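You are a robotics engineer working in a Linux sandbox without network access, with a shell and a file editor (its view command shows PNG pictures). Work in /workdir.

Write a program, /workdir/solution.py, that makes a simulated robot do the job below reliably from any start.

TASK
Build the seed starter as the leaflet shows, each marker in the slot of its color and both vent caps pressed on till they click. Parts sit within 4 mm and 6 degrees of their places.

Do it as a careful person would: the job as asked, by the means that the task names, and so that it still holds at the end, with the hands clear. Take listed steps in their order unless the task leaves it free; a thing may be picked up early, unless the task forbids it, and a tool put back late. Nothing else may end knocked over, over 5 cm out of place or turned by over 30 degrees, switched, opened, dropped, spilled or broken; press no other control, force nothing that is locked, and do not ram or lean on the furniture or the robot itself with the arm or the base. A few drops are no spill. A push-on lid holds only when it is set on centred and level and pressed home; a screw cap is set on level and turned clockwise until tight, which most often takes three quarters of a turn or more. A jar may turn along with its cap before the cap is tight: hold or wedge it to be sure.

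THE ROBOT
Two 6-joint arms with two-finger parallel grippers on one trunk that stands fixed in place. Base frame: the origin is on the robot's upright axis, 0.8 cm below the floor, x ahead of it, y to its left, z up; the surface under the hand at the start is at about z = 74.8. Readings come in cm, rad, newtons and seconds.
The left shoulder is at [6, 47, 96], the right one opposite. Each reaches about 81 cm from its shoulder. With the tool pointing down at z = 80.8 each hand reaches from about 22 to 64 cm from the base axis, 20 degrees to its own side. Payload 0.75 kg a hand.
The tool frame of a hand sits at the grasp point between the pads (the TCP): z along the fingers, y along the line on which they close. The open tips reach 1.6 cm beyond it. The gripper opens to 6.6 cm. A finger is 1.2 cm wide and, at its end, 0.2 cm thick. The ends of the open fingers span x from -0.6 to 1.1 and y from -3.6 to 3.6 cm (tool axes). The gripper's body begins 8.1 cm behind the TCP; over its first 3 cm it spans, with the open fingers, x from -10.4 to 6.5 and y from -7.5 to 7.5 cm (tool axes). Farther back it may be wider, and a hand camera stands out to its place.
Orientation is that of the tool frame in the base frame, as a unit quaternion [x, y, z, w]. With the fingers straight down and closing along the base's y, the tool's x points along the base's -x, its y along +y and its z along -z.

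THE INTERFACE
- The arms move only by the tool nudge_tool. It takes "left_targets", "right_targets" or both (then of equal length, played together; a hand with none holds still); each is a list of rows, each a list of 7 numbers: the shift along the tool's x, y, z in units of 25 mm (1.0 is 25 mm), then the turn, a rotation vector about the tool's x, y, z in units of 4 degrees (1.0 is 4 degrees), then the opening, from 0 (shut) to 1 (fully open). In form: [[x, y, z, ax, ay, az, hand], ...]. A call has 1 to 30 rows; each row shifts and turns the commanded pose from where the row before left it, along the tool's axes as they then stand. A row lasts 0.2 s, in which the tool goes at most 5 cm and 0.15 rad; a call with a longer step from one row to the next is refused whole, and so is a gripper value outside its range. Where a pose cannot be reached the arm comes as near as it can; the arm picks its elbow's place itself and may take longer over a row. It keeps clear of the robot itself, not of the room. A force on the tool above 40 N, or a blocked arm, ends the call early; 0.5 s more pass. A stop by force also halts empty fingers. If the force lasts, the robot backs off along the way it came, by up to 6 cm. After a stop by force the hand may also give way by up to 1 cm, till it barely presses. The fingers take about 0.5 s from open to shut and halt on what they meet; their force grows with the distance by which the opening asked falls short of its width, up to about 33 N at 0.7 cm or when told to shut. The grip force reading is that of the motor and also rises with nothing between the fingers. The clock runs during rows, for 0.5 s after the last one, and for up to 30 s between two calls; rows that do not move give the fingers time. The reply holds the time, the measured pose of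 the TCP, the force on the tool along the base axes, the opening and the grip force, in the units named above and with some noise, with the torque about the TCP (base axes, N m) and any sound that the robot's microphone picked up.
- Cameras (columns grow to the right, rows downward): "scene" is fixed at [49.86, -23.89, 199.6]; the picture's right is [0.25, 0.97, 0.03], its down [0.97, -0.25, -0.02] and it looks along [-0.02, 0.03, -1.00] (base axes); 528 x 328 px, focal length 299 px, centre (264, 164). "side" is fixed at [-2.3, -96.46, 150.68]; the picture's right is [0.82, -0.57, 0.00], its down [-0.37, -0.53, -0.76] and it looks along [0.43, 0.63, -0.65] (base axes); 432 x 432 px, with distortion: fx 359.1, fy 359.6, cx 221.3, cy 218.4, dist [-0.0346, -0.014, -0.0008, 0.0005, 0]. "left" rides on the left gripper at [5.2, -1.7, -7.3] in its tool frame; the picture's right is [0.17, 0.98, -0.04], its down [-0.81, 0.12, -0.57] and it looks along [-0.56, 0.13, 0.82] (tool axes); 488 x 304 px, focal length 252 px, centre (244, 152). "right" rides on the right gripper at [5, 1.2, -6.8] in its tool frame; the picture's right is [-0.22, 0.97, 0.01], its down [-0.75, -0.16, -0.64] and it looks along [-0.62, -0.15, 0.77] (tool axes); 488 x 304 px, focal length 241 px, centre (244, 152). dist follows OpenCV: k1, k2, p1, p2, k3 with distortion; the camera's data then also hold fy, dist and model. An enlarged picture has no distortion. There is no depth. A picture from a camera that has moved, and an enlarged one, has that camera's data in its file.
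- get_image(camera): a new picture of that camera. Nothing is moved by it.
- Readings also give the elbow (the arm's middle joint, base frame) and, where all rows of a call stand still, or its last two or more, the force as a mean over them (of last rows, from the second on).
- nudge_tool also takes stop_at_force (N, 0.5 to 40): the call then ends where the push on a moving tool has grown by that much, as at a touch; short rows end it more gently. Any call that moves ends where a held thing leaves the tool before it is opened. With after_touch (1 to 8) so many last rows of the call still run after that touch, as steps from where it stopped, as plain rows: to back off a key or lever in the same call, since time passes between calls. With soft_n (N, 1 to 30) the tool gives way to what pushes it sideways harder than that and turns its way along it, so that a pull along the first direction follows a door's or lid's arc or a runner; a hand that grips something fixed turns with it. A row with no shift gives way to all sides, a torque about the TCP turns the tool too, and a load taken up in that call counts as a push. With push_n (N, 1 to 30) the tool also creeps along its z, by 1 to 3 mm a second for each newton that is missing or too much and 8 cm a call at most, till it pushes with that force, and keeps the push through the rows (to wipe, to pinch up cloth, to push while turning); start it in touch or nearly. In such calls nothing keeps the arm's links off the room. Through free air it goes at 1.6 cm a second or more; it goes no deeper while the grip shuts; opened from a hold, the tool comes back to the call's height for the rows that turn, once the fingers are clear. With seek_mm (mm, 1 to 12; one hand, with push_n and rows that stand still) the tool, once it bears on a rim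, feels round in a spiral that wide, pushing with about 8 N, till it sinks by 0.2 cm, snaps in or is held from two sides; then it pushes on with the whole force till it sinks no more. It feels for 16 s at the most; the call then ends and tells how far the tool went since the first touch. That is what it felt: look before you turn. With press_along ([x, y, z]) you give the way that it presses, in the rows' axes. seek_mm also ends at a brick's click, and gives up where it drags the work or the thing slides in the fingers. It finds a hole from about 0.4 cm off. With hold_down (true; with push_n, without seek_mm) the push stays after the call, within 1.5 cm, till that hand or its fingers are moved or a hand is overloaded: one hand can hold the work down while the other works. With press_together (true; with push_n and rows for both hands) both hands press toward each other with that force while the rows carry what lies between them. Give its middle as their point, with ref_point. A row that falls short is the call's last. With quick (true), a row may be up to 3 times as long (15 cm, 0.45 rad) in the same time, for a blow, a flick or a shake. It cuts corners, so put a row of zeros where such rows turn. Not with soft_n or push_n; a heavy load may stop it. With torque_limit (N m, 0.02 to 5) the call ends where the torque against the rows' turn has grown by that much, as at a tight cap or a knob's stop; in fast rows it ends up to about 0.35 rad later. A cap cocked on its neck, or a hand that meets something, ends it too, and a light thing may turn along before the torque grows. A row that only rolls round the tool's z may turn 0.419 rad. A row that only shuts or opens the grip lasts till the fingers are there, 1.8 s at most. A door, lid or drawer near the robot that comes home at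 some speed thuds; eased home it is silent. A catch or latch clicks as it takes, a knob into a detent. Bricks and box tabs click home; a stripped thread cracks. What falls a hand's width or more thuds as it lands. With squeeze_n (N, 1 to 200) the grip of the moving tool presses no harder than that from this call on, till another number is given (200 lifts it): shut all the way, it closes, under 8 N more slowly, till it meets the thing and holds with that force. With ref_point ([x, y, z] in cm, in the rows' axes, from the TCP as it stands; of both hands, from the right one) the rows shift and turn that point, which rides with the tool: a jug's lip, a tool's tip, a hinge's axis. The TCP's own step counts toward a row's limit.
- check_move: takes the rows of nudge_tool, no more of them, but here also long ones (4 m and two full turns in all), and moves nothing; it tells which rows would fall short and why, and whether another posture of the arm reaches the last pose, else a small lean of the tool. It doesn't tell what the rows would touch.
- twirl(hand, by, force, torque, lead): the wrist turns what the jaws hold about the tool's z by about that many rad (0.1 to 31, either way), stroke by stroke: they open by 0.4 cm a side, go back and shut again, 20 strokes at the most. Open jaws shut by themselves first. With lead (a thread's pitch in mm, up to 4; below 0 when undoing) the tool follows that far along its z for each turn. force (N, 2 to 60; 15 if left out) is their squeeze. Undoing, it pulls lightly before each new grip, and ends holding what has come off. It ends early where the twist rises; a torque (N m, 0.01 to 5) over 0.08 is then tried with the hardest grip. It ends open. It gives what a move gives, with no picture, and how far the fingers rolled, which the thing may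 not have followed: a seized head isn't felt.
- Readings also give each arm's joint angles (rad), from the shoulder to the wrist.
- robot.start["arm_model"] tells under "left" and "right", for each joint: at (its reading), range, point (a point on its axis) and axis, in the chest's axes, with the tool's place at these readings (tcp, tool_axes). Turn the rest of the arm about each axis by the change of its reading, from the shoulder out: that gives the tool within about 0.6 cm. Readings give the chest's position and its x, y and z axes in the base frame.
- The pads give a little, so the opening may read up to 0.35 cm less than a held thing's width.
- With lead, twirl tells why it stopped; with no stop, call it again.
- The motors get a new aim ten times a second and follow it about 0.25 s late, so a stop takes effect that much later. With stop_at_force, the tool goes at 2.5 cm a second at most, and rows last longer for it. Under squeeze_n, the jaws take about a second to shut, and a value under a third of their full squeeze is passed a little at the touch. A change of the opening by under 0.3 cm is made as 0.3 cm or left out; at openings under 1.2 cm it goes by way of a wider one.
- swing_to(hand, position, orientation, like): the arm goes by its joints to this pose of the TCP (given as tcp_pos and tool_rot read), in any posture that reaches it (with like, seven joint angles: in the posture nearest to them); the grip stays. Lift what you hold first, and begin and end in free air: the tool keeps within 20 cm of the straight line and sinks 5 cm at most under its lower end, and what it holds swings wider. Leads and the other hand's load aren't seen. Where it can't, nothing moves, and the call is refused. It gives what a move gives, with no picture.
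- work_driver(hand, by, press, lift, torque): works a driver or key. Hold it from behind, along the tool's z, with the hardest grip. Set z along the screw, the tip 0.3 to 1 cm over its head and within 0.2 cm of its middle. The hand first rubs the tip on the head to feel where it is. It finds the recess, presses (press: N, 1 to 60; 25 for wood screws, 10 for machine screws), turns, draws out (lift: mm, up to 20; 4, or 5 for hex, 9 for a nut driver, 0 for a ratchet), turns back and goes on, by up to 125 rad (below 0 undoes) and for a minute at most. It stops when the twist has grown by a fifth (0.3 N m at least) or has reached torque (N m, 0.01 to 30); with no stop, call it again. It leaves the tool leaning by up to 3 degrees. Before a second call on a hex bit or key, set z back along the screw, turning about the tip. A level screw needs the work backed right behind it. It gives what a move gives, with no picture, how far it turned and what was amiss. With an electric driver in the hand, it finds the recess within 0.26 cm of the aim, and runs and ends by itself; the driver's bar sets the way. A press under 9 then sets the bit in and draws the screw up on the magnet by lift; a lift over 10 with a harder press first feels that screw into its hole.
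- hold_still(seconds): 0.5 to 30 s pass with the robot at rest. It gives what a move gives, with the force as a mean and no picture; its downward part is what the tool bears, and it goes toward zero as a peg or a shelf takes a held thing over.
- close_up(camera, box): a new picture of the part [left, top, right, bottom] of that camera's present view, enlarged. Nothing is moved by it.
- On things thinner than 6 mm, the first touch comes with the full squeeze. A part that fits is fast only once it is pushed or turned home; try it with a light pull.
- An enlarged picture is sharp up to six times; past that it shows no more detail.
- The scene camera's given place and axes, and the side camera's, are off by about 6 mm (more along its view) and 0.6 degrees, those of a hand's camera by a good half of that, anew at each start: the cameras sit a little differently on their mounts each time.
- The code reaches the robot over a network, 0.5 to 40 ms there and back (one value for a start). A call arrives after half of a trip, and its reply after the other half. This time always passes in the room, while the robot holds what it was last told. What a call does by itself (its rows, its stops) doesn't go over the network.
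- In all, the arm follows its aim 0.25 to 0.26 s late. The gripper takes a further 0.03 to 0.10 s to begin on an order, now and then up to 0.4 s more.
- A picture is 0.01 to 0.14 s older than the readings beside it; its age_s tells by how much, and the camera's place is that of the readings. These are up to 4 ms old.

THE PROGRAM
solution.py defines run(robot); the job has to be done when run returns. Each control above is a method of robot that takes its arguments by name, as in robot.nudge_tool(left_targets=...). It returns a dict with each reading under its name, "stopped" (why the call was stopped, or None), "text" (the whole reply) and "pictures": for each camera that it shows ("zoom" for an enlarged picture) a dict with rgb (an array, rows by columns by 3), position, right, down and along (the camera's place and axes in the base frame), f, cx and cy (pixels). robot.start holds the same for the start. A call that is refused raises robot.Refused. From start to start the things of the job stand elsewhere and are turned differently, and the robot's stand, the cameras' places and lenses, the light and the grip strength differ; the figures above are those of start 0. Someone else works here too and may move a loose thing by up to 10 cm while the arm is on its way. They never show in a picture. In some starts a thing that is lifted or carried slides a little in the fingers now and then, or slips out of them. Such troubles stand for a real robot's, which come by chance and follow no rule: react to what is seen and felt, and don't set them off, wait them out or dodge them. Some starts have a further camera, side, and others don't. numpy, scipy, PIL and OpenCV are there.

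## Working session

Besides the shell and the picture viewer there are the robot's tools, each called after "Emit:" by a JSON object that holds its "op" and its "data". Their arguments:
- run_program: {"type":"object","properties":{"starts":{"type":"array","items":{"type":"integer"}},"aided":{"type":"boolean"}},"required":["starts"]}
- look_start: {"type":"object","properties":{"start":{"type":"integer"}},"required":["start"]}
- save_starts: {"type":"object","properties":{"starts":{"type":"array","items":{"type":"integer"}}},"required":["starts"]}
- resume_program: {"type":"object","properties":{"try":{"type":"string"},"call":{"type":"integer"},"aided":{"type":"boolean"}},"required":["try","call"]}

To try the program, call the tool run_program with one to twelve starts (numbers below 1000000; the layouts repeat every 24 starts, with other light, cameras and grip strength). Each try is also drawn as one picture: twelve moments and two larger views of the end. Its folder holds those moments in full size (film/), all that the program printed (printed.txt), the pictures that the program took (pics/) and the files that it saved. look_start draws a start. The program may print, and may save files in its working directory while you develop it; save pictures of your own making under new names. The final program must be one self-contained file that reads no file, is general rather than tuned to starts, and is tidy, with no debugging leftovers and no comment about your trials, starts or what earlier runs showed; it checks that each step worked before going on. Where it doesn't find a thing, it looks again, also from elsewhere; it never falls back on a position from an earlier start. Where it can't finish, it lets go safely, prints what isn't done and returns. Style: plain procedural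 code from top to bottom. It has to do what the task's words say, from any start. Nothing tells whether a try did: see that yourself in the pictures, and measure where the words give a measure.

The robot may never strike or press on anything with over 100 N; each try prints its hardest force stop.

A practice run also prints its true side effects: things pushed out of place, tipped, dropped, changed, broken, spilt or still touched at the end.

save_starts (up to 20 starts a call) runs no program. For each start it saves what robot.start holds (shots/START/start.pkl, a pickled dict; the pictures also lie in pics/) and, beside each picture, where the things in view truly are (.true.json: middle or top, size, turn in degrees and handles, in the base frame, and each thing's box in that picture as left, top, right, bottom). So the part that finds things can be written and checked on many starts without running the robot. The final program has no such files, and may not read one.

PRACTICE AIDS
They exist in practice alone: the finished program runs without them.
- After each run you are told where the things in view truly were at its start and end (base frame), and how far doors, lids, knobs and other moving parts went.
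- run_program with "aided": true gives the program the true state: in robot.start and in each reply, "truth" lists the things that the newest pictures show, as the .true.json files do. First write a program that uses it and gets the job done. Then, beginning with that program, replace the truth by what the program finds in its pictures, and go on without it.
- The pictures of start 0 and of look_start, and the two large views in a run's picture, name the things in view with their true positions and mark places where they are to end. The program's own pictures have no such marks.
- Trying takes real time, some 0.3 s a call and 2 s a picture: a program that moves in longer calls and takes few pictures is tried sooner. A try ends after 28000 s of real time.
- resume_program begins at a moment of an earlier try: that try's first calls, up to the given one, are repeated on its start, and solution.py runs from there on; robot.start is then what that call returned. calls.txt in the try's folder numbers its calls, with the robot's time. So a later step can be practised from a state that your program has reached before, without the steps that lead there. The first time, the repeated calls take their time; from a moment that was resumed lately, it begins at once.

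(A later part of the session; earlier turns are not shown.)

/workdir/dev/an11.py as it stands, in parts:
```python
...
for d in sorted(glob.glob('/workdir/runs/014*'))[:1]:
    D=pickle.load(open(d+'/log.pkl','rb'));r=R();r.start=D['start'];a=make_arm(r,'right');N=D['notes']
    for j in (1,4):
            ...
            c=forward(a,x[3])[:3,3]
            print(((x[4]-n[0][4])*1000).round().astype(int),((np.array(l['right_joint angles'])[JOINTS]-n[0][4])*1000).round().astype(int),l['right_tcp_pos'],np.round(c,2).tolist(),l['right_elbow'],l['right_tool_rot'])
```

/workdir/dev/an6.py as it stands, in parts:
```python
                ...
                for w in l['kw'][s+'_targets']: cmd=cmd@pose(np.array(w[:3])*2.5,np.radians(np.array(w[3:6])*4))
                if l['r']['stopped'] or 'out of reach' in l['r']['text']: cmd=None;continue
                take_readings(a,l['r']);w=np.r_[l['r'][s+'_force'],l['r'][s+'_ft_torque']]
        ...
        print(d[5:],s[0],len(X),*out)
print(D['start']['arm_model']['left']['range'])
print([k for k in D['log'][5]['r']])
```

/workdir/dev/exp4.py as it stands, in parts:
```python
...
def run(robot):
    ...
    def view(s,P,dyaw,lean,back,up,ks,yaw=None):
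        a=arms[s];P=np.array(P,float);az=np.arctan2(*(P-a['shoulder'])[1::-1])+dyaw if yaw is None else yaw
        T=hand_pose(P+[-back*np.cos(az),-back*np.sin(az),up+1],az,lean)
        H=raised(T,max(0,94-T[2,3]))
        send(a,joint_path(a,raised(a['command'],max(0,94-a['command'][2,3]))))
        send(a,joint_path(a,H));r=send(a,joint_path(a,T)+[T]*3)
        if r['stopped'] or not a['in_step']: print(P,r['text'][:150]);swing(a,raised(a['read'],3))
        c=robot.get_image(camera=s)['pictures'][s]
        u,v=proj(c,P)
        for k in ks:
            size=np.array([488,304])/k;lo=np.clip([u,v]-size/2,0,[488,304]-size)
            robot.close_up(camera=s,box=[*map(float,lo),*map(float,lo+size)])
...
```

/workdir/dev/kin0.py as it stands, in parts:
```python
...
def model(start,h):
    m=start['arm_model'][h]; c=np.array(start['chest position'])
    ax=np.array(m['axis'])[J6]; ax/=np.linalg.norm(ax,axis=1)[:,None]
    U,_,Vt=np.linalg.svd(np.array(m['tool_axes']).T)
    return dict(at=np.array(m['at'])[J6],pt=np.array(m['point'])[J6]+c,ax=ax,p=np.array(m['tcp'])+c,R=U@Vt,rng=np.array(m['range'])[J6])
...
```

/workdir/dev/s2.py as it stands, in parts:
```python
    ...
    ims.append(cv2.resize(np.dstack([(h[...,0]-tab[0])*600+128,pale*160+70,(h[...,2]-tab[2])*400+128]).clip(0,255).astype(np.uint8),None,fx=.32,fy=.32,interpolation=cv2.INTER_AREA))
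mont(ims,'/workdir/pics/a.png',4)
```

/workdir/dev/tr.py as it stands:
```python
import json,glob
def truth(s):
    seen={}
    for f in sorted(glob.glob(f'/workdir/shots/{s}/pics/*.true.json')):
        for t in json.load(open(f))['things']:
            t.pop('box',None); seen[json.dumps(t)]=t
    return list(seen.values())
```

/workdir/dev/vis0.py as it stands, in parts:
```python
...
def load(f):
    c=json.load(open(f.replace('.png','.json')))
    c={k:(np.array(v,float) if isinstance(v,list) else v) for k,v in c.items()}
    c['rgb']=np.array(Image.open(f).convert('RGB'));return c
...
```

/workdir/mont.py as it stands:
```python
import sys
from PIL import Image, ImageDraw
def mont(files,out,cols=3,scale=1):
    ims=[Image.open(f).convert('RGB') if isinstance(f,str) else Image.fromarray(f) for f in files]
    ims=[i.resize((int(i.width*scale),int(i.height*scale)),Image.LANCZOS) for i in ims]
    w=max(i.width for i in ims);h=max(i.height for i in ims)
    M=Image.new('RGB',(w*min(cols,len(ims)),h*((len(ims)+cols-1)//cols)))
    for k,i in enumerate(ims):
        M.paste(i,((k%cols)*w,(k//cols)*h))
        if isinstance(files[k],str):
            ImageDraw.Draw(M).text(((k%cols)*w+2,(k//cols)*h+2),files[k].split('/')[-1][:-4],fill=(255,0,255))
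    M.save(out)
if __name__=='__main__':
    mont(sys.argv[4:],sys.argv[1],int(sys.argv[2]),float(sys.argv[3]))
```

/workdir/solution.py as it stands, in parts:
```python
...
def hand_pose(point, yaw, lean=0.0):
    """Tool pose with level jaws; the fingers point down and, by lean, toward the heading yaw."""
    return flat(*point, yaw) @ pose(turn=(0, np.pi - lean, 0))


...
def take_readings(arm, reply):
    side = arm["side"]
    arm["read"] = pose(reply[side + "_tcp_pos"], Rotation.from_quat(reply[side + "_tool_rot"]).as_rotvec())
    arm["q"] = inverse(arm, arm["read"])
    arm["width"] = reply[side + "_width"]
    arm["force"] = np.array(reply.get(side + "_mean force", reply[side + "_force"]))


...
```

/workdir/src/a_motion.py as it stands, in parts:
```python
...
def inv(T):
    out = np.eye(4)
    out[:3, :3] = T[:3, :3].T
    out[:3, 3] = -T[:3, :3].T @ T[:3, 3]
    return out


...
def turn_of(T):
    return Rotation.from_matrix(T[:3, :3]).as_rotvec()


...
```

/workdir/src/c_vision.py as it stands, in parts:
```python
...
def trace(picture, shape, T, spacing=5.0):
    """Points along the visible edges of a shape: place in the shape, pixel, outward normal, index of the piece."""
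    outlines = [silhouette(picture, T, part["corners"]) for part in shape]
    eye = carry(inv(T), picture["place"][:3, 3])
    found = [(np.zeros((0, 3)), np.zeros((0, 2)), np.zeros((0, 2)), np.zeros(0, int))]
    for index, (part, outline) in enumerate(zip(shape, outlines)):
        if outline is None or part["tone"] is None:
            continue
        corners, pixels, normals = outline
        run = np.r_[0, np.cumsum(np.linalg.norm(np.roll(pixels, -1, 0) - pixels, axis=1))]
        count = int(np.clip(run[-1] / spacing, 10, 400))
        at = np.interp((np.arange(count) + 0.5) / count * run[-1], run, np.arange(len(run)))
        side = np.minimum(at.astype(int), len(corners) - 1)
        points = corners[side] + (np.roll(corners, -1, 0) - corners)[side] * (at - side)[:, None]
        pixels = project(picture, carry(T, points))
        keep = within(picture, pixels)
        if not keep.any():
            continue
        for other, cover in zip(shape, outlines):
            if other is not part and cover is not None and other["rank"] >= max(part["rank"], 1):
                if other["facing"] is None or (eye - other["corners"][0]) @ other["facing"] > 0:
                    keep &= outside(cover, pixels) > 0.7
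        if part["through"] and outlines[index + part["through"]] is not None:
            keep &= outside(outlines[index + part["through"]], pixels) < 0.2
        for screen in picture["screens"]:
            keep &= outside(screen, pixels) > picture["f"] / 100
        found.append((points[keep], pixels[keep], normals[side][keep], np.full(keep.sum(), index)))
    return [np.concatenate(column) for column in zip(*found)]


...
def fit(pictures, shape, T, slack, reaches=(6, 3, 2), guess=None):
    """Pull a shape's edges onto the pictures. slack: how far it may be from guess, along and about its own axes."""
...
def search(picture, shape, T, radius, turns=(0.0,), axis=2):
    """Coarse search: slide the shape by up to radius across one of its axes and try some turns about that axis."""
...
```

Emit:
{"op": "run_program", "data": {"starts": [0,3]}}

```text
start 0: the program ran to its end; ended at 256 s after 110 calls; force stops 0; side effects: none; picture: runs/015_start0/film.png
truly, at the start (base frame, cm): water reservoir middle [50.7, -18.1, 76.4], turned 83.0 degrees; deck leg middle [49.6, -38.1, 77.5], turned 176.0 degrees; deck leg middle [30.3, -63.7, 77.5], turned -38.0 degrees; deck leg middle [20.7, -38.3, 77.5], turned -16.0 degrees; deck leg middle [32.1, -26.0, 77.5], turned -179.0 degrees; pot deck middle [66.4, 16.3, 76.2], turned -112.0 degrees; sown pot middle [30.2, -6.6, 78.0], turned 16.0 degrees; tomato marker middle [27.5, -47.6, 78.5], turned -90.0 degrees; sown pot middle [51.8, 29.6, 78.0], turned 41.0 degrees; squash marker middle [27.4, -34.6, 78.5], turned -90.0 degrees; sown pot middle [38.5, 0.7, 78.0], turned 3.0 degrees; basil marker middle [27.2, -56.2, 78.5], turned -90.0 degrees; sown pot middle [29.8, -17.4, 78.0],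 turned -32.0 degrees; carrot marker middle [27.5, -39.0, 78.5], turned -90.0 degrees; sown pot middle [43.5, 18.4, 78.0], turned 70.0 degrees; radish marker middle [27.2, -51.9, 78.5], turned -90.0 degrees
truly, at the end (base frame, cm): water reservoir middle [50.7, -18.1, 76.4], turned 83.0 degrees; deck leg middle [49.6, -38.1, 77.5], turned 176.0 degrees; deck leg middle [30.3, -63.7, 77.5], turned -38.0 degrees; deck leg middle [20.7, -38.3, 77.5], turned -16.0 degrees; deck leg middle [32.1, -26.0, 77.5], turned -179.0 degrees; pot deck middle [66.4, 16.3, 76.2], turned -112.0 degrees; sown pot middle [30.2, -6.6, 78.0], turned 16.0 degrees; tomato marker middle [27.5, -47.6, 78.5], turned -90.0 degrees; sown pot middle [51.8, 29.6, 78.0], turned 41.0 degrees; squash marker middle [27.4, -34.6, 78.5], turned -90.0 degrees; sown pot middle [38.5, 0.7, 78.0], turned 3.0 degrees; basil marker middle [27.2, -56.2, 78.5], turned -90.0 degrees; sown pot middle [29.8, -17.4, 78.0], turned -32.0 degrees; carrot marker middle [27.5, -39.0, 78.5], turned -90.0 degrees; sown pot middle [43.5, 18.4, 78.0], turned 70.0 degrees; radish marker middle [27.2, -51.9, 78.5], turned -90.0 degrees

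start 3: the program ran to its end; ended at 256 s after 110 calls; force stops 0; side effects: none; picture: runs/015_start3/film.png
truly, at the start (base frame, cm): water reservoir middle [44.9, -0.2, 75.5], turned -88.0 degrees; deck leg middle [64.9, 1.1, 76.6], turned 59.0 degrees; deck leg middle [36.6, -28.3, 76.6], turned -8.0 degrees; deck leg middle [38.9, -18.1, 76.6], turned 126.0 degrees; deck leg middle [56.4, -34.0, 76.6], turned -105.0 degrees; pot deck middle [47.8, 32.6, 75.3], turned -84.0 degrees; sown pot middle [29.7, 5.2, 77.1], turned 78.0 degrees; tomato marker middle [49.2, -33.6, 77.6], turned -99.0 degrees; sown pot middle [32.7, 19.1, 77.1], turned -87.0 degrees; squash marker middle [51.1, -21.0, 77.6], turned -99.0 degrees; sown pot middle [25.8, 38.6, 77.1], turned 17.0 degrees; basil marker middle [47.6, -41.9, 77.6], turned -99.0 degrees; sown pot middle [60.2, 15.5, 77.1], turned 73.0 degrees; carrot marker middle [50.4, -25.2, 77.6], turned -99.0 degrees; sown pot middle [26.5, 27.7, 77.1], turned -105.0 degrees; radish marker middle [48.2, -37.7, 77.6], turned -99.0 degrees
truly, at the end (base frame, cm): water reservoir middle [44.9, -0.2, 75.5], turned -88.0 degrees; deck leg middle [64.9, 1.1, 76.6], turned 59.0 degrees; deck leg middle [36.6, -28.3, 76.6], turned -8.0 degrees; deck leg middle [38.9, -18.1, 76.6], turned 126.0 degrees; deck leg middle [56.4, -34.0, 76.6], turned -105.0 degrees; pot deck middle [47.8, 32.6, 75.3], turned -84.0 degrees; sown pot middle [29.7, 5.2, 77.1], turned 78.0 degrees; tomato marker middle [49.2, -33.6, 77.6], turned -99.0 degrees; sown pot middle [32.7, 19.1, 77.1], turned -87.0 degrees; squash marker middle [51.1, -21.0, 77.6], turned -99.0 degrees; sown pot middle [25.8, 38.6, 77.1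], turned 17.0 degrees; basil marker middle [47.6, -41.9, 77.6], turned -99.0 degrees; sown pot middle [60.2, 15.5, 77.1], turned 73.0 degrees; carrot marker middle [50.4, -25.2, 77.6], turned -99.0 degrees; sown pot middle [26.5, 27.7, 77.1], turned -105.0 degrees; radish marker middle [48.2, -37.7, 77.6], turned -99.0 degrees
```

```bash
cd /workdir && cat > dev/an12.py <<'E'
from dims import *
W,H=320,220
ims=[]
for d in sorted(glob.glob('/workdir/runs/015*')):
    N=pickle.load(open(d+'/log.pkl','rb'))['notes']
    for part in(0,1):
      for tag in ('same','x','y','z','rx','ry'):
        n=[x for x in N if x[1]==tag];R0=N[3][3]
        Y=np.array([(x[3][:3,3]-R0[:3,3])*10 if part==0 else turn_of(x[3]@inv(R0))*200 for x in n])
        im=np.full((H,W,3),255,np.uint8)
        for v in range(-3,6):cv2.line(im,(0,int(H-75-v*28)),(W-10,int(H-75-v*28)),(215,215,215) if v else (0,0,0))
        for k in range(3):cv2.polylines(im,[np.c_[10+np.arange(len(Y))*12,H-75-Y[:,k]*28].astype(np.int32)],False,[(255,0,0),(0,160,0),(0,0,255)][k],2)
        cv2.putText(im,tag+(' pos 1mm',' rot 5mrad')[part],(5,15),0,.5,(0,0,0));ims.append(im)
mont(ims,'/workdir/pics/a.png',6)
E
python3 dev/an12.py
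```

```text
(no output)
```

View /workdir/pics/a.png

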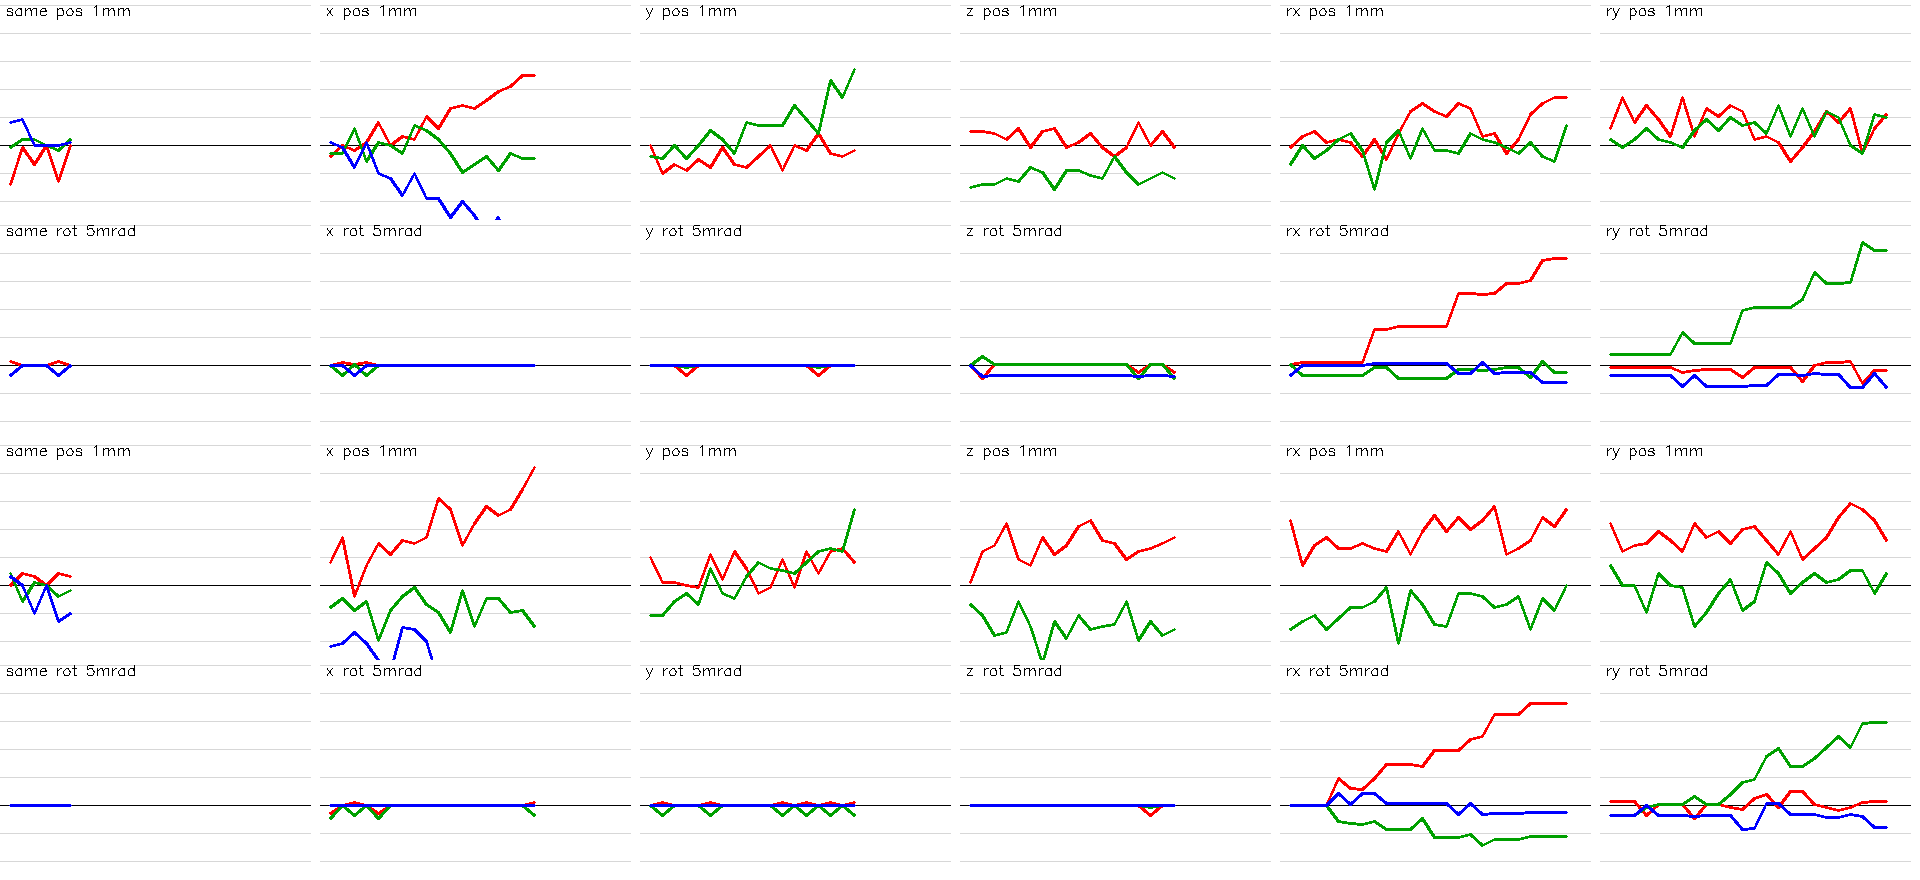

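```bash
cd /workdir && cat > dev/an12.py <<'E'
from dims import *
np.set_printoptions(precision=1,linewidth=200)
for d in sorted(glob.glob('/workdir/runs/015*')):
    D=pickle.load(open(d+'/log.pkl','rb'));N=D['notes']
    E=np.array([(x[3][:3,3]-x[2][:3,3])*10 for x in N])
    print(E[::3,2]);print(E[::6,0]);print(E[::6,1])
    print([D['log'][x[0]-1]['r']['right_force'][2] for x in N[::8]])
print(np.round(D['log'][5]['kw']['right_targets'],4).tolist())
E
python3 dev/an12.py; head -5 runs/015_start0/calls.txt | cut -c1-600; ls runs/015_start0
```

```text
[ -4.9  -5.7  -5.6  -5.6  -7.5  -7.6  -8.2  -9.7  -9.  -10.8 -10.9 -10.6 -12.1 -12.7 -11.9 -13.1 -13.7 -14.2 -14.4 -14.7 -15.8 -15.8 -15.3 -15.3 -15.5 -15.4 -15.6 -15.9 -15.3 -16.1 -16.4 -16.4 -16.2
 -17.9 -18.  -20.5]
[-3.6 -2.6 -2.9 -2.9 -2.2 -2.3 -2.2 -1.7 -1.7 -2.6 -2.3 -2.6 -1.  -2.5 -1.6 -0.5 -2.  -1. ]
[ 0.  -0.2 -0.2 -0.6 -0.3 -0.7 -0.5 -1.4 -0.9 -0.3 -0.6 -0.1 -0.1  0.   0.3  0.   0.9  1.3]
[2.2, 2.0, 2.1, 2.2, 2.1, 2.3, 1.4, 2.9, 2.2, 2.3, 2.3, 1.7, 2.5, 3.0]
[ -3.8  -4.1  -6.3  -6.2  -5.6  -7.5  -7.3  -8.1  -9.3  -9.4 -10.3 -10.7 -10.6 -11.4 -12.1 -12.6 -13.1 -13.3 -14.  -15.2 -15.5 -14.8 -14.9 -14.8 -14.9 -15.1 -14.9 -15.  -14.4 -15.4 -15.6 -16.1 -17.4
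 -17.1 -18.2 -17.3]
[-2.3 -1.5 -1.7 -2.1 -1.3 -2.1 -2.4 -2.2 -0.6 -0.8  0.  -0.8  0.2 -1.2 -0.1 -1.1 -0.2 -0.6]
[ 0.8 -0.4  0.  -1.1 -0.7 -0.9 -1.2 -0.3 -2.4 -1.  -1.2 -0.4 -1.  -0.3  1.1  0.3 -0.2  0.5]
[3.0, 2.7, 3.0, 3.1, 1.7, 3.1, 1.4, 2.2, 2.2, 3.6, 2.8, 2.9, 3.2, 2.8]
[[-0.0599, 0.0, -0.597, 0.0, 0.0, 0.0, 1.0], [0.051, 0.38, -0.6081, 0.0, 0.0, 0.0, 1.0], [0.0, 0.0, 0.0, 0.0, 0.0, 0.0, 1.0], [-0.1109, -0.38, 0.0111, 0.0, 0.0, 0.0, 1.0], [0.0399, 0.0, 0.398, 0.0, 0.0, 0.0, 1.0], [0.0399, 0.0, 0.398, 0.0, 0.0, 0.0, 1.0], [0.02, 0.0, 0.199, 0.0, 0.0, 0.0, 1.0], [0.012, 0.0, 0.1194, 0.0, 0.0, 0.0, 1.0], [0.008, 0.0, 0.0796, 0.0, 0.0, 0.0, 1.0]]
1 2.0 s swing_to
2 3.3 s swing_to
3 5.7 s nudge_tool
4 8.0 s nudge_tool
5 10.3 s nudge_tool
calls.txt
film
film.png
log.pkl
pics
printed.txt
solution.py
```

```bash
cd /workdir && mkdir -p old && cp src/*.py old/ && cat > src/a_motion.py <<'E'
"""Builds the seed starter: legs, deck, pots, markers, dome and vent caps go onto the reservoir in that order.

Lengths are in cm, angles in rad; a pose is a 4 x 4 matrix in the base frame unless said otherwise.
"""
import itertools

import cv2
import numpy as np
from scipy.optimize import least_squares, linear_sum_assignment
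from scipy.spatial.transform import Rotation

# ---------------------------------------------------------------- poses

UP = np.array([0.0, 0.0, 1.0])


def unit(v):
    v = np.asarray(v, float)
    return v / (np.linalg.norm(v, axis=-1, keepdims=True) + 1e-12)


def size(v):
    return np.linalg.norm(v, axis=-1)


def wrap(angle, period=2 * np.pi):
    return (angle + period / 2) % period - period / 2


def pose(shift=(0, 0, 0), turn=(0, 0, 0)):
    T = np.eye(4)
    T[:3, :3] = cv2.Rodrigues(np.array(turn, float))[0]
    T[:3, 3] = shift
    return T


def swivel(angle, axis=2):
    """Poses turned about one axis, as many as there are angles."""
    T = np.tile(np.eye(4), np.shape(angle) + (1, 1))
    i, j = (axis + 1) % 3, (axis + 2) % 3
    T[..., i, i] = T[..., j, j] = np.cos(angle)
    T[..., j, i], T[..., i, j] = np.sin(angle), -np.sin(angle)
    return T


def flat(x, y, z, yaw=0.0):
    x, y, z, yaw = np.broadcast_arrays(x, y, z, yaw)
    T = swivel(yaw)
    T[..., :3, 3] = np.stack([x, y, z], -1)
    return T


def inv(T):
    return np.linalg.inv(T)


def carry(T, points):
    return np.asarray(points, float) @ T[:3, :3].T + T[:3, 3]


def carry_all(poses, points):
    return points @ np.swapaxes(poses[..., :3, :3], -1, -2) + poses[..., None, :3, 3]


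def turn_of(T):
    return Rotation.from_matrix(T[..., :3, :3]).as_rotvec()


def twist(T):
    return np.concatenate([T[..., :3, 3], turn_of(T)], -1)


def yaw_of(T):
    return np.arctan2(T[1, 0] - T[0, 1], T[0, 0] + T[1, 1])


def tilt_of(T):
    return np.arccos(np.clip(T[..., 2, 2], -1, 1))


def raised(T, height):
    return flat(0, 0, height) @ T


def hand_pose(point, yaw, lean=0.0):
    """Tool pose with level jaws; the fingers point down and, by lean, toward the heading yaw."""
    return flat(*point, yaw) @ swivel(np.pi - lean, 1)


# ---------------------------------------------------------------- arms

# Angles of an arm: heading, slope of the upper arm, bend of the elbow, roll, pitch and spin of the hand.
LOWEST = np.array([-2.6, -1.2, 0.3, -2.3, 0.22, -2.85])
HIGHEST = np.array([2.6, 1.38, 2.7, 2.3, 2.1, 2.85])
# How far an arm may be from its readings: joint offsets, sag, shift of the shoulder, shift and turn of the tool.
ARM_DOUBT = np.array([0.03] * 5 + [0.1] + [0.02] * 4 + [0.3] * 3 + [0.15] * 3 + [0.01] * 3)
FULL_OPENING = 6.6


def make_arm(robot, side):
    model = robot.start["arm_model"][side]
    shoulder, elbow, wrist = np.array(model["point"])[[1, 3, 5]]
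    arm = {"robot": robot, "side": side, "shoulder": shoulder + robot.start["chest position"],
           "links": size([elbow - shoulder, wrist - elbow, model["tcp"] - wrist]),
           "errors": np.zeros(len(ARM_DOUBT)), "play": np.array([5, 14, 8, 2, 2, 5]) / 1000,
           "opening": FULL_OPENING, "load": None, "parked": False}
    take_readings(arm, robot.start)
    arm["aim"] = arm["q"]
    return arm


def forward(arm, q):
    upper, fore, hand = (pose(length * UP) for length in arm["links"])
    q = np.moveaxis(q, -1, 0)
    return (pose(arm["shoulder"]) @ swivel(q[0]) @ swivel(q[1], 1) @ upper @ swivel(q[2], 1) @ fore
            @ swivel(q[3]) @ swivel(q[4], 1) @ hand @ swivel(q[5]))


def inverse(arm, T, least_bend=0.0):
    """Angles for tool poses, elbow up. Out of reach, the arm points toward the pose with the least bend."""
    upper, fore, hand = arm["links"]
    x, y, z = np.moveaxis(T[..., :3, 3] - hand * T[..., :3, 2] - arm["shoulder"], -1, 0)
    heading = np.arctan2(y, x)
    bend = np.arccos(np.clip((x * x + y * y + z * z - upper ** 2 - fore ** 2) / (2 * upper * fore), -1, np.cos(least_bend)))
    slope = np.arctan2(np.hypot(x, y), z) - np.arctan2(fore * np.sin(bend), upper + fore * np.cos(bend))
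    M = swivel(-slope - bend, 1) @ swivel(-heading) @ T
    return np.stack([heading, slope, bend, np.arctan2(M[..., 1, 2], M[..., 0, 2]), tilt_of(M),
                     np.arctan2(M[..., 2, 1], -M[..., 2, 0])], -1)


def burden(q):
    """The pull of gravity on each joint, 1 at its worst."""
    _, slope, bend, roll, pitch, _ = np.moveaxis(q, -1, 0)
    out, rise = np.sin(slope + bend), np.cos(slope + bend)
    return np.stack([0 * out, 0.6 * np.sin(slope) + 0.4 * out, out, -out * np.sin(roll) * np.sin(pitch),
                     out * np.cos(roll) * np.cos(pitch) + rise * np.sin(pitch), 0 * out], -1)


def joint_errors(q, errors):
    return errors[:6] + burden(q) * np.r_[0, errors[6:10], 0]


def tool_at(arm, q=None, errors=None):
    """Where the tool truly is when the motors read q."""
    q, errors = arm["q"] if q is None else q, arm["errors"] if errors is None else errors
    return pose(errors[10:13]) @ forward(arm, q + joint_errors(q, errors)) @ pose(errors[13:16], errors[16:19])


def angles_for(arm, T, least_bend=0.0):
    errors = arm["errors"]
    q = inverse(arm, pose(-errors[10:13]) @ T @ inv(pose(errors[13:16], errors[16:19])), least_bend)
    return q - joint_errors(q - joint_errors(q, errors), errors)


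def lead(arm, q, direction):
    """How far the motors' aim has to run ahead of joints that are to move in the given directions."""
    load = burden(q)
    return load * [0, -0.026, -0.006, 0, 0, 0] + direction * arm["play"] * np.where(np.arange(6) == 1, load / 0.85, 1)


def take_readings(arm, reply):
    side = arm["side"]
    arm["q"] = inverse(arm, pose(reply[side + "_tcp_pos"], Rotation.from_quat(reply[side + "_tool_rot"]).as_rotvec()))
    arm["width"] = reply[side + "_width"]
    arm["force"] = np.array(reply.get(side + "_mean force", reply[side + "_force"]))


def send(arm, aims, **options):
    """Lead the motors' aim through these angles, one row each. Tells whether all rows ran."""
    rows, last = [], forward(arm, arm["aim"])
    for T in forward(arm, np.array(aims)):
        step = twist(inv(last) @ T)
        for left in range(int(max(size(step[:3]) / 4.9, size(step[3:]) / 0.145)) + 1, 0, -1):
            step = twist(inv(last) @ T) / left
            rows.append([*(step[:3] / 2.5).tolist(), *(np.degrees(step[3:]) / 4).tolist(), float(arm["opening"] / FULL_OPENING)])
            last = last @ pose(step[:3], step[3:])
    arm["heard"], arm["parked"] = "", False
    for first in range(0, len(rows), 30):
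        reply = arm["robot"].nudge_tool(**{arm["side"] + "_targets": rows[first:first + 30]}, **options)
        take_readings(arm, reply)
        arm["heard"] += reply["text"].lower()
        if reply["stopped"] or "out of reach" in reply["text"]:
            arm["aim"] = arm["q"] + lead(arm, arm["q"], 0)
            return False
    arm["aim"] = aims[-1]
    return True


def follow(arm, path, touching=False):
    """Take the joints through a path of angles, allowing for their friction."""
    at, aim, direction, aims = arm["q"], arm["aim"], np.zeros(6), []
    for q in path:
        moving = abs(q - at) > 0.0015
        direction, at = np.where(moving, np.sign(q - at), direction), np.where(moving, q, at)
        aim = np.where(direction != 0, q + lead(arm, q, direction), aim)
        aims.append(aim)
    done = send(arm, aims + [aim])
    if not touching:
        arm["aim"] = np.clip(arm["aim"], arm["q"] + lead(arm, arm["q"], -1), arm["q"] + lead(arm, arm["q"], 1))
    return done


def line(start, goal, count=12):
    shares = np.linspace(0, 1, count)[:, None]
    poses = np.tile(start, (count, 1, 1))
    poses[:, :3, :3] = start[:3, :3] @ Rotation.from_rotvec(shares * turn_of(inv(start) @ goal)).as_matrix()
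    poses[:, :3, 3] += shares * (goal[:3, 3] - start[:3, 3])
    return poses


def paced(arm, poses, stride):
    """Angles, row by row, that pass through the poses at up to stride cm a row with a gentle start and end."""
    angles = np.clip(angles_for(arm, poses, LOWEST[2]), LOWEST - 0.1, HIGHEST + 0.03)
    steps = twist(inv(poses[:-1]) @ poses[1:])
    run = np.r_[0, np.cumsum(np.maximum(size(steps[:, :3]), 30 * np.maximum(size(steps[:, 3:]), 0.6 * abs(np.diff(angles, axis=0)).max(1))))]
    speeds = [1.0]
    while sum(speeds) * stride / 3 < run[-1]:
        count = len(speeds) + 1
        speeds = [min(k + 1, count - k, 3) for k in range(count)]
    at = np.cumsum(speeds) / sum(speeds) * run[-1]
    return list(np.column_stack([np.interp(at, run, column) for column in angles.T]))


def glide(arm, *goals, stride=1.5, touching=False):
    """Move the tool in straight lines from goal to goal."""
    stops = [tool_at(arm), *goals]
    return follow(arm, [q for a, b in zip(stops, stops[1:]) for q in paced(arm, line(a, b), stride)], touching)


def settle(arm, goal, tolerance=0.13):
    for _ in range(4):
        miss = twist(inv(goal) @ tool_at(arm))
        if size(miss[:3]) < tolerance and size(miss[3:]) < tolerance / 8:
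            break
        glide(arm, goal)


def set_grip(arm, opening, squeeze=200):
    arm["opening"] = min(opening, FULL_OPENING)
    send(arm, [arm["aim"]] * 4, squeeze_n=squeeze)


def measure_play(arm):
    """Rock all joints to and fro to learn how much motion their friction swallows."""
    middle, lags = arm["aim"], []
    for direction in (1, -1, 1):
        send(arm, [middle + direction * 0.01 * k for k in (1, 2, 3, 4, 4)])
        lags.append(arm["aim"] - arm["q"])
    expected = lead(arm, middle, 1) - lead(arm, middle, -1)
    arm["play"][:3] *= np.clip(((lags[0] + lags[2]) / 2 - lags[1]) / expected, 0.5, 1.8)[:3]


E
cat > src/b_shapes.py <<'E'
# ---------------------------------------------------------------- the parts, as convex pieces

# A tone is a colour to compare with, and how much lightness counts in that.
TONES = {
    "pale": ((190, 215, 255), 0.0), "white": ((255, 255, 255), 1.0), "dark": ((0, 0, 0), 1.0),
    "bright": ((900, 850, 600), 1.0), "green": ((0, 110, 45), 0.0), "clay": ((200, 55, 25), 0.2),
    "red": ((200, 0, 5), 0.0), "yellow": ((225, 210, 0), 0.0), "lime": ((30, 190, 15), 0.0),
    "orange": ((250, 110, 0), 0.0), "pink": ((255, 130, 220), 0.0), "blue": ((20, 90, 240), 0.0),
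}
COLOURS = ("red", "yellow", "lime", "orange", "pink", "blue")
SOCKETS = [(x, y) for x in (-10.78, 10.78) for y in (-3.6, 3.6)]
HOLES = [(x, y) for y in (3.6, -3.6) for x in (-6.8, 0.0, 6.8)]
SLOTS = [(x, y) for y in (7.18, -7.18) for x in (-6.8, 0.0, 6.8)]
RINGS = [(-7.0, 0.0), (7.0, 0.0)]
RACK_PITCH, RACK_FLOOR = 4.2, 0.8


def piece(corners, tone, rank=1, facing=None, through=0):
    """A piece hides edges of no higher rank (rank 0 hides none); with facing, only seen from that side.

    With through, the piece is one mouth of a hole and shows only inside the piece that many places on.
    """
    return {"corners": np.asarray(corners, float), "tone": tone, "rank": rank, "facing": facing, "through": through}


def moved(shape, T, scale=1.0):
    return [dict(part, corners=carry(T, part["corners"] * scale),
                 facing=None if part["facing"] is None else T[:3, :3] @ part["facing"]) for part in shape]


def lathe(*profile):
    angles = np.linspace(0, 2 * np.pi, 36, endpoint=False)
    return np.array([(r * np.cos(a), r * np.sin(a), z) for r, z in profile for a in angles])


def block(half_x, half_y, heights, x=0.0, y=0.0, rounding=0.0):
    corners = []
    for sx, sy, z in itertools.product((1, -1), (1, -1), heights):
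        for a in np.linspace(0, np.pi / 2, 4 if rounding else 1):
            corners.append((x + sx * (half_x - rounding + rounding * np.cos(a)), y + sy * (half_y - rounding + rounding * np.sin(a)), z))
        corners += [(x + sx * u, y + sy * half_y, z) for u in np.arange(1.2, half_x - 1.5, 2.4)]
        corners += [(x + sx * half_x, y + sy * v, z) for v in np.arange(1.2, half_y - 1.5, 2.4)]
    return np.array(corners)


def finger_shape(width):
    return [piece([(x, side * (width / 2 + y), 1.6) for x in (-0.2, 0.82) for y in (0.045, 0.22)]
                  + [(x, side * (width / 2 + y), -4.0) for x in (-2.43, 1.77) for y in (0.71, 3.19)], "dark") for side in (1, -1)]


def socket_shape():
    return [piece(lathe((1.15, 1.74)), "bright"), piece(lathe((0.74, 1.74)), "dark", 2)]


def hole_shape():
    return [piece(lathe((2.37, 0.0)), "bright", 0, through=1), piece(lathe((2.37, 0.5)), "bright", 0, through=-1)]


def slot_shape(colour):
    return [piece(block(2.21, 0.61, [0.5]), colour), piece(block(0.96, 0.5, [0.5, 1.68], rounding=0.08), colour),
            piece(block(0.655, 0.2, [1.68]), "dark", 2)]


def ring_shape():
    return [piece(lathe((1.15, 8.0), (1.15, 8.7)), "green"),
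            piece(lathe((0.8, 8.0)), "pale", 2, through=1), piece(lathe((0.8, 8.7)), "pale", 2, through=-1)]


def spread(shapes, places):
    return [part for shape, (x, y) in zip(shapes, places) for part in moved(shape, flat(x, y, 0))]


def reservoir_shape():
    outline = np.vstack([block(12.7, 9.2, [0], rounding=1.0), block(13.02, 9.53, [2.45], rounding=1.3), block(12.85, 9.36, [2.8], rounding=1.15)])
    walls = [piece(block(0.1, 9.0, [1.0, 2.85], x=side * 12.4), None, 3, (side, 0, 0)) for side in (1, -1)]
    walls += [piece(block(12.5, 0.1, [1.0, 2.85], y=side * 8.9), None, 3, (0, side, 0)) for side in (1, -1)]
    return [piece(outline, "green", 0), piece(block(9.2, 7.0, [0.32]), "white", 0)] + walls + spread([socket_shape()] * 4, SOCKETS)


def deck_shape(colours):
    return ([piece(block(12.5, 9.0, [0, 1.1]), "dark", 0), piece(block(2.5, 0.4, [0.5, 2.6]), None, 3)]
            + spread([hole_shape()] * 6, HOLES) + spread(map(slot_shape, colours), SLOTS))


def dome_shape():
    handle = np.vstack([block(2.2, 0.72, [8.1, 9.6], rounding=0.3), block(2.0, 0.52, [8.0, 9.8], rounding=0.15)])
    return [piece(handle, "green")] + spread([ring_shape()] * 2, RINGS)


def leg_shape():
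    return [piece(lathe((0.65, 0), (0.7, 0.05), (0.7, 3.95), (0.65, 4.0)), "pale"), piece(lathe((0.42, 3.7), (0.42, 4.6), (0.15, 5.2)), "pale")]


def pot_shape():
    return [piece(lathe((1.85, 0), (2.25, 4.78)), "clay"), piece(lathe((2.5, 4.78), (2.5, 6.2)), "clay")]


def marker_shape(colour):
    return [piece(block(0.6, 0.15, [0, 3.6]), colour), piece(block(1.5, 0.15, [3.4, 5.6]), colour)]


def cap_shape():
    return [piece(lathe((1.6, 0), (1.6, 1.25), (1.48, 1.4)), "pale"), piece(lathe((1.48, 1.4)), "white", 2)]


E
python3 - <<'E'
s=open('/workdir/src/c_vision.py').read()
s=s.replace('''other["rank"] >= max(part["rank"], 1):''','''other["rank"] >= max(part["rank"], 1) and not other["through"]:''')
s=s.rstrip()+'''


def locate(pictures, shape, T, slack, radius=0.0, turns=(0.0,), axis=2, pivot=None):
    """Find a shape near the pose T. Search and slack go by the axes of the pivot, which is T if left out."""
    pivot = T if pivot is None else pivot
    local = inv(pivot) @ T
    shape = moved(shape, local)
    start = search(pictures[0], shape, pivot, radius, turns, axis) if radius else pivot
    found = fit(pictures, shape, start, slack, guess=pivot)
    return dict(found, pose=found["pose"] @ local)


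'''
open('/workdir/src/c_vision.py','w').write(s)
E
cat > dev/m2.py <<'E'
from dims import *
from tr import truth
M=pickle.load(open('/workdir/dev/M.pkl','rb'))
ims=[]
for s,box in((30,(400,260)),(31,(440,440)),(29,(470,470))):
    ims.append(cv2.resize(M[s]['rgb'][box[1]:box[1]+260,box[0]:box[0]+310],None,fx=2,fy=2,interpolation=cv2.INTER_CUBIC))
for s,box in((30,(430,80)),(31,(440,210)),(24,(230,40))):
    ims.append(cv2.resize(M[s]['rgb'][box[1]:box[1]+260,box[0]:box[0]+310],None,fx=2,fy=2,interpolation=cv2.INTER_CUBIC))
mont(ims,'/workdir/pics/a.png',3,.8)
E
python3 dev/m2.py
```

```text
(no output)
```

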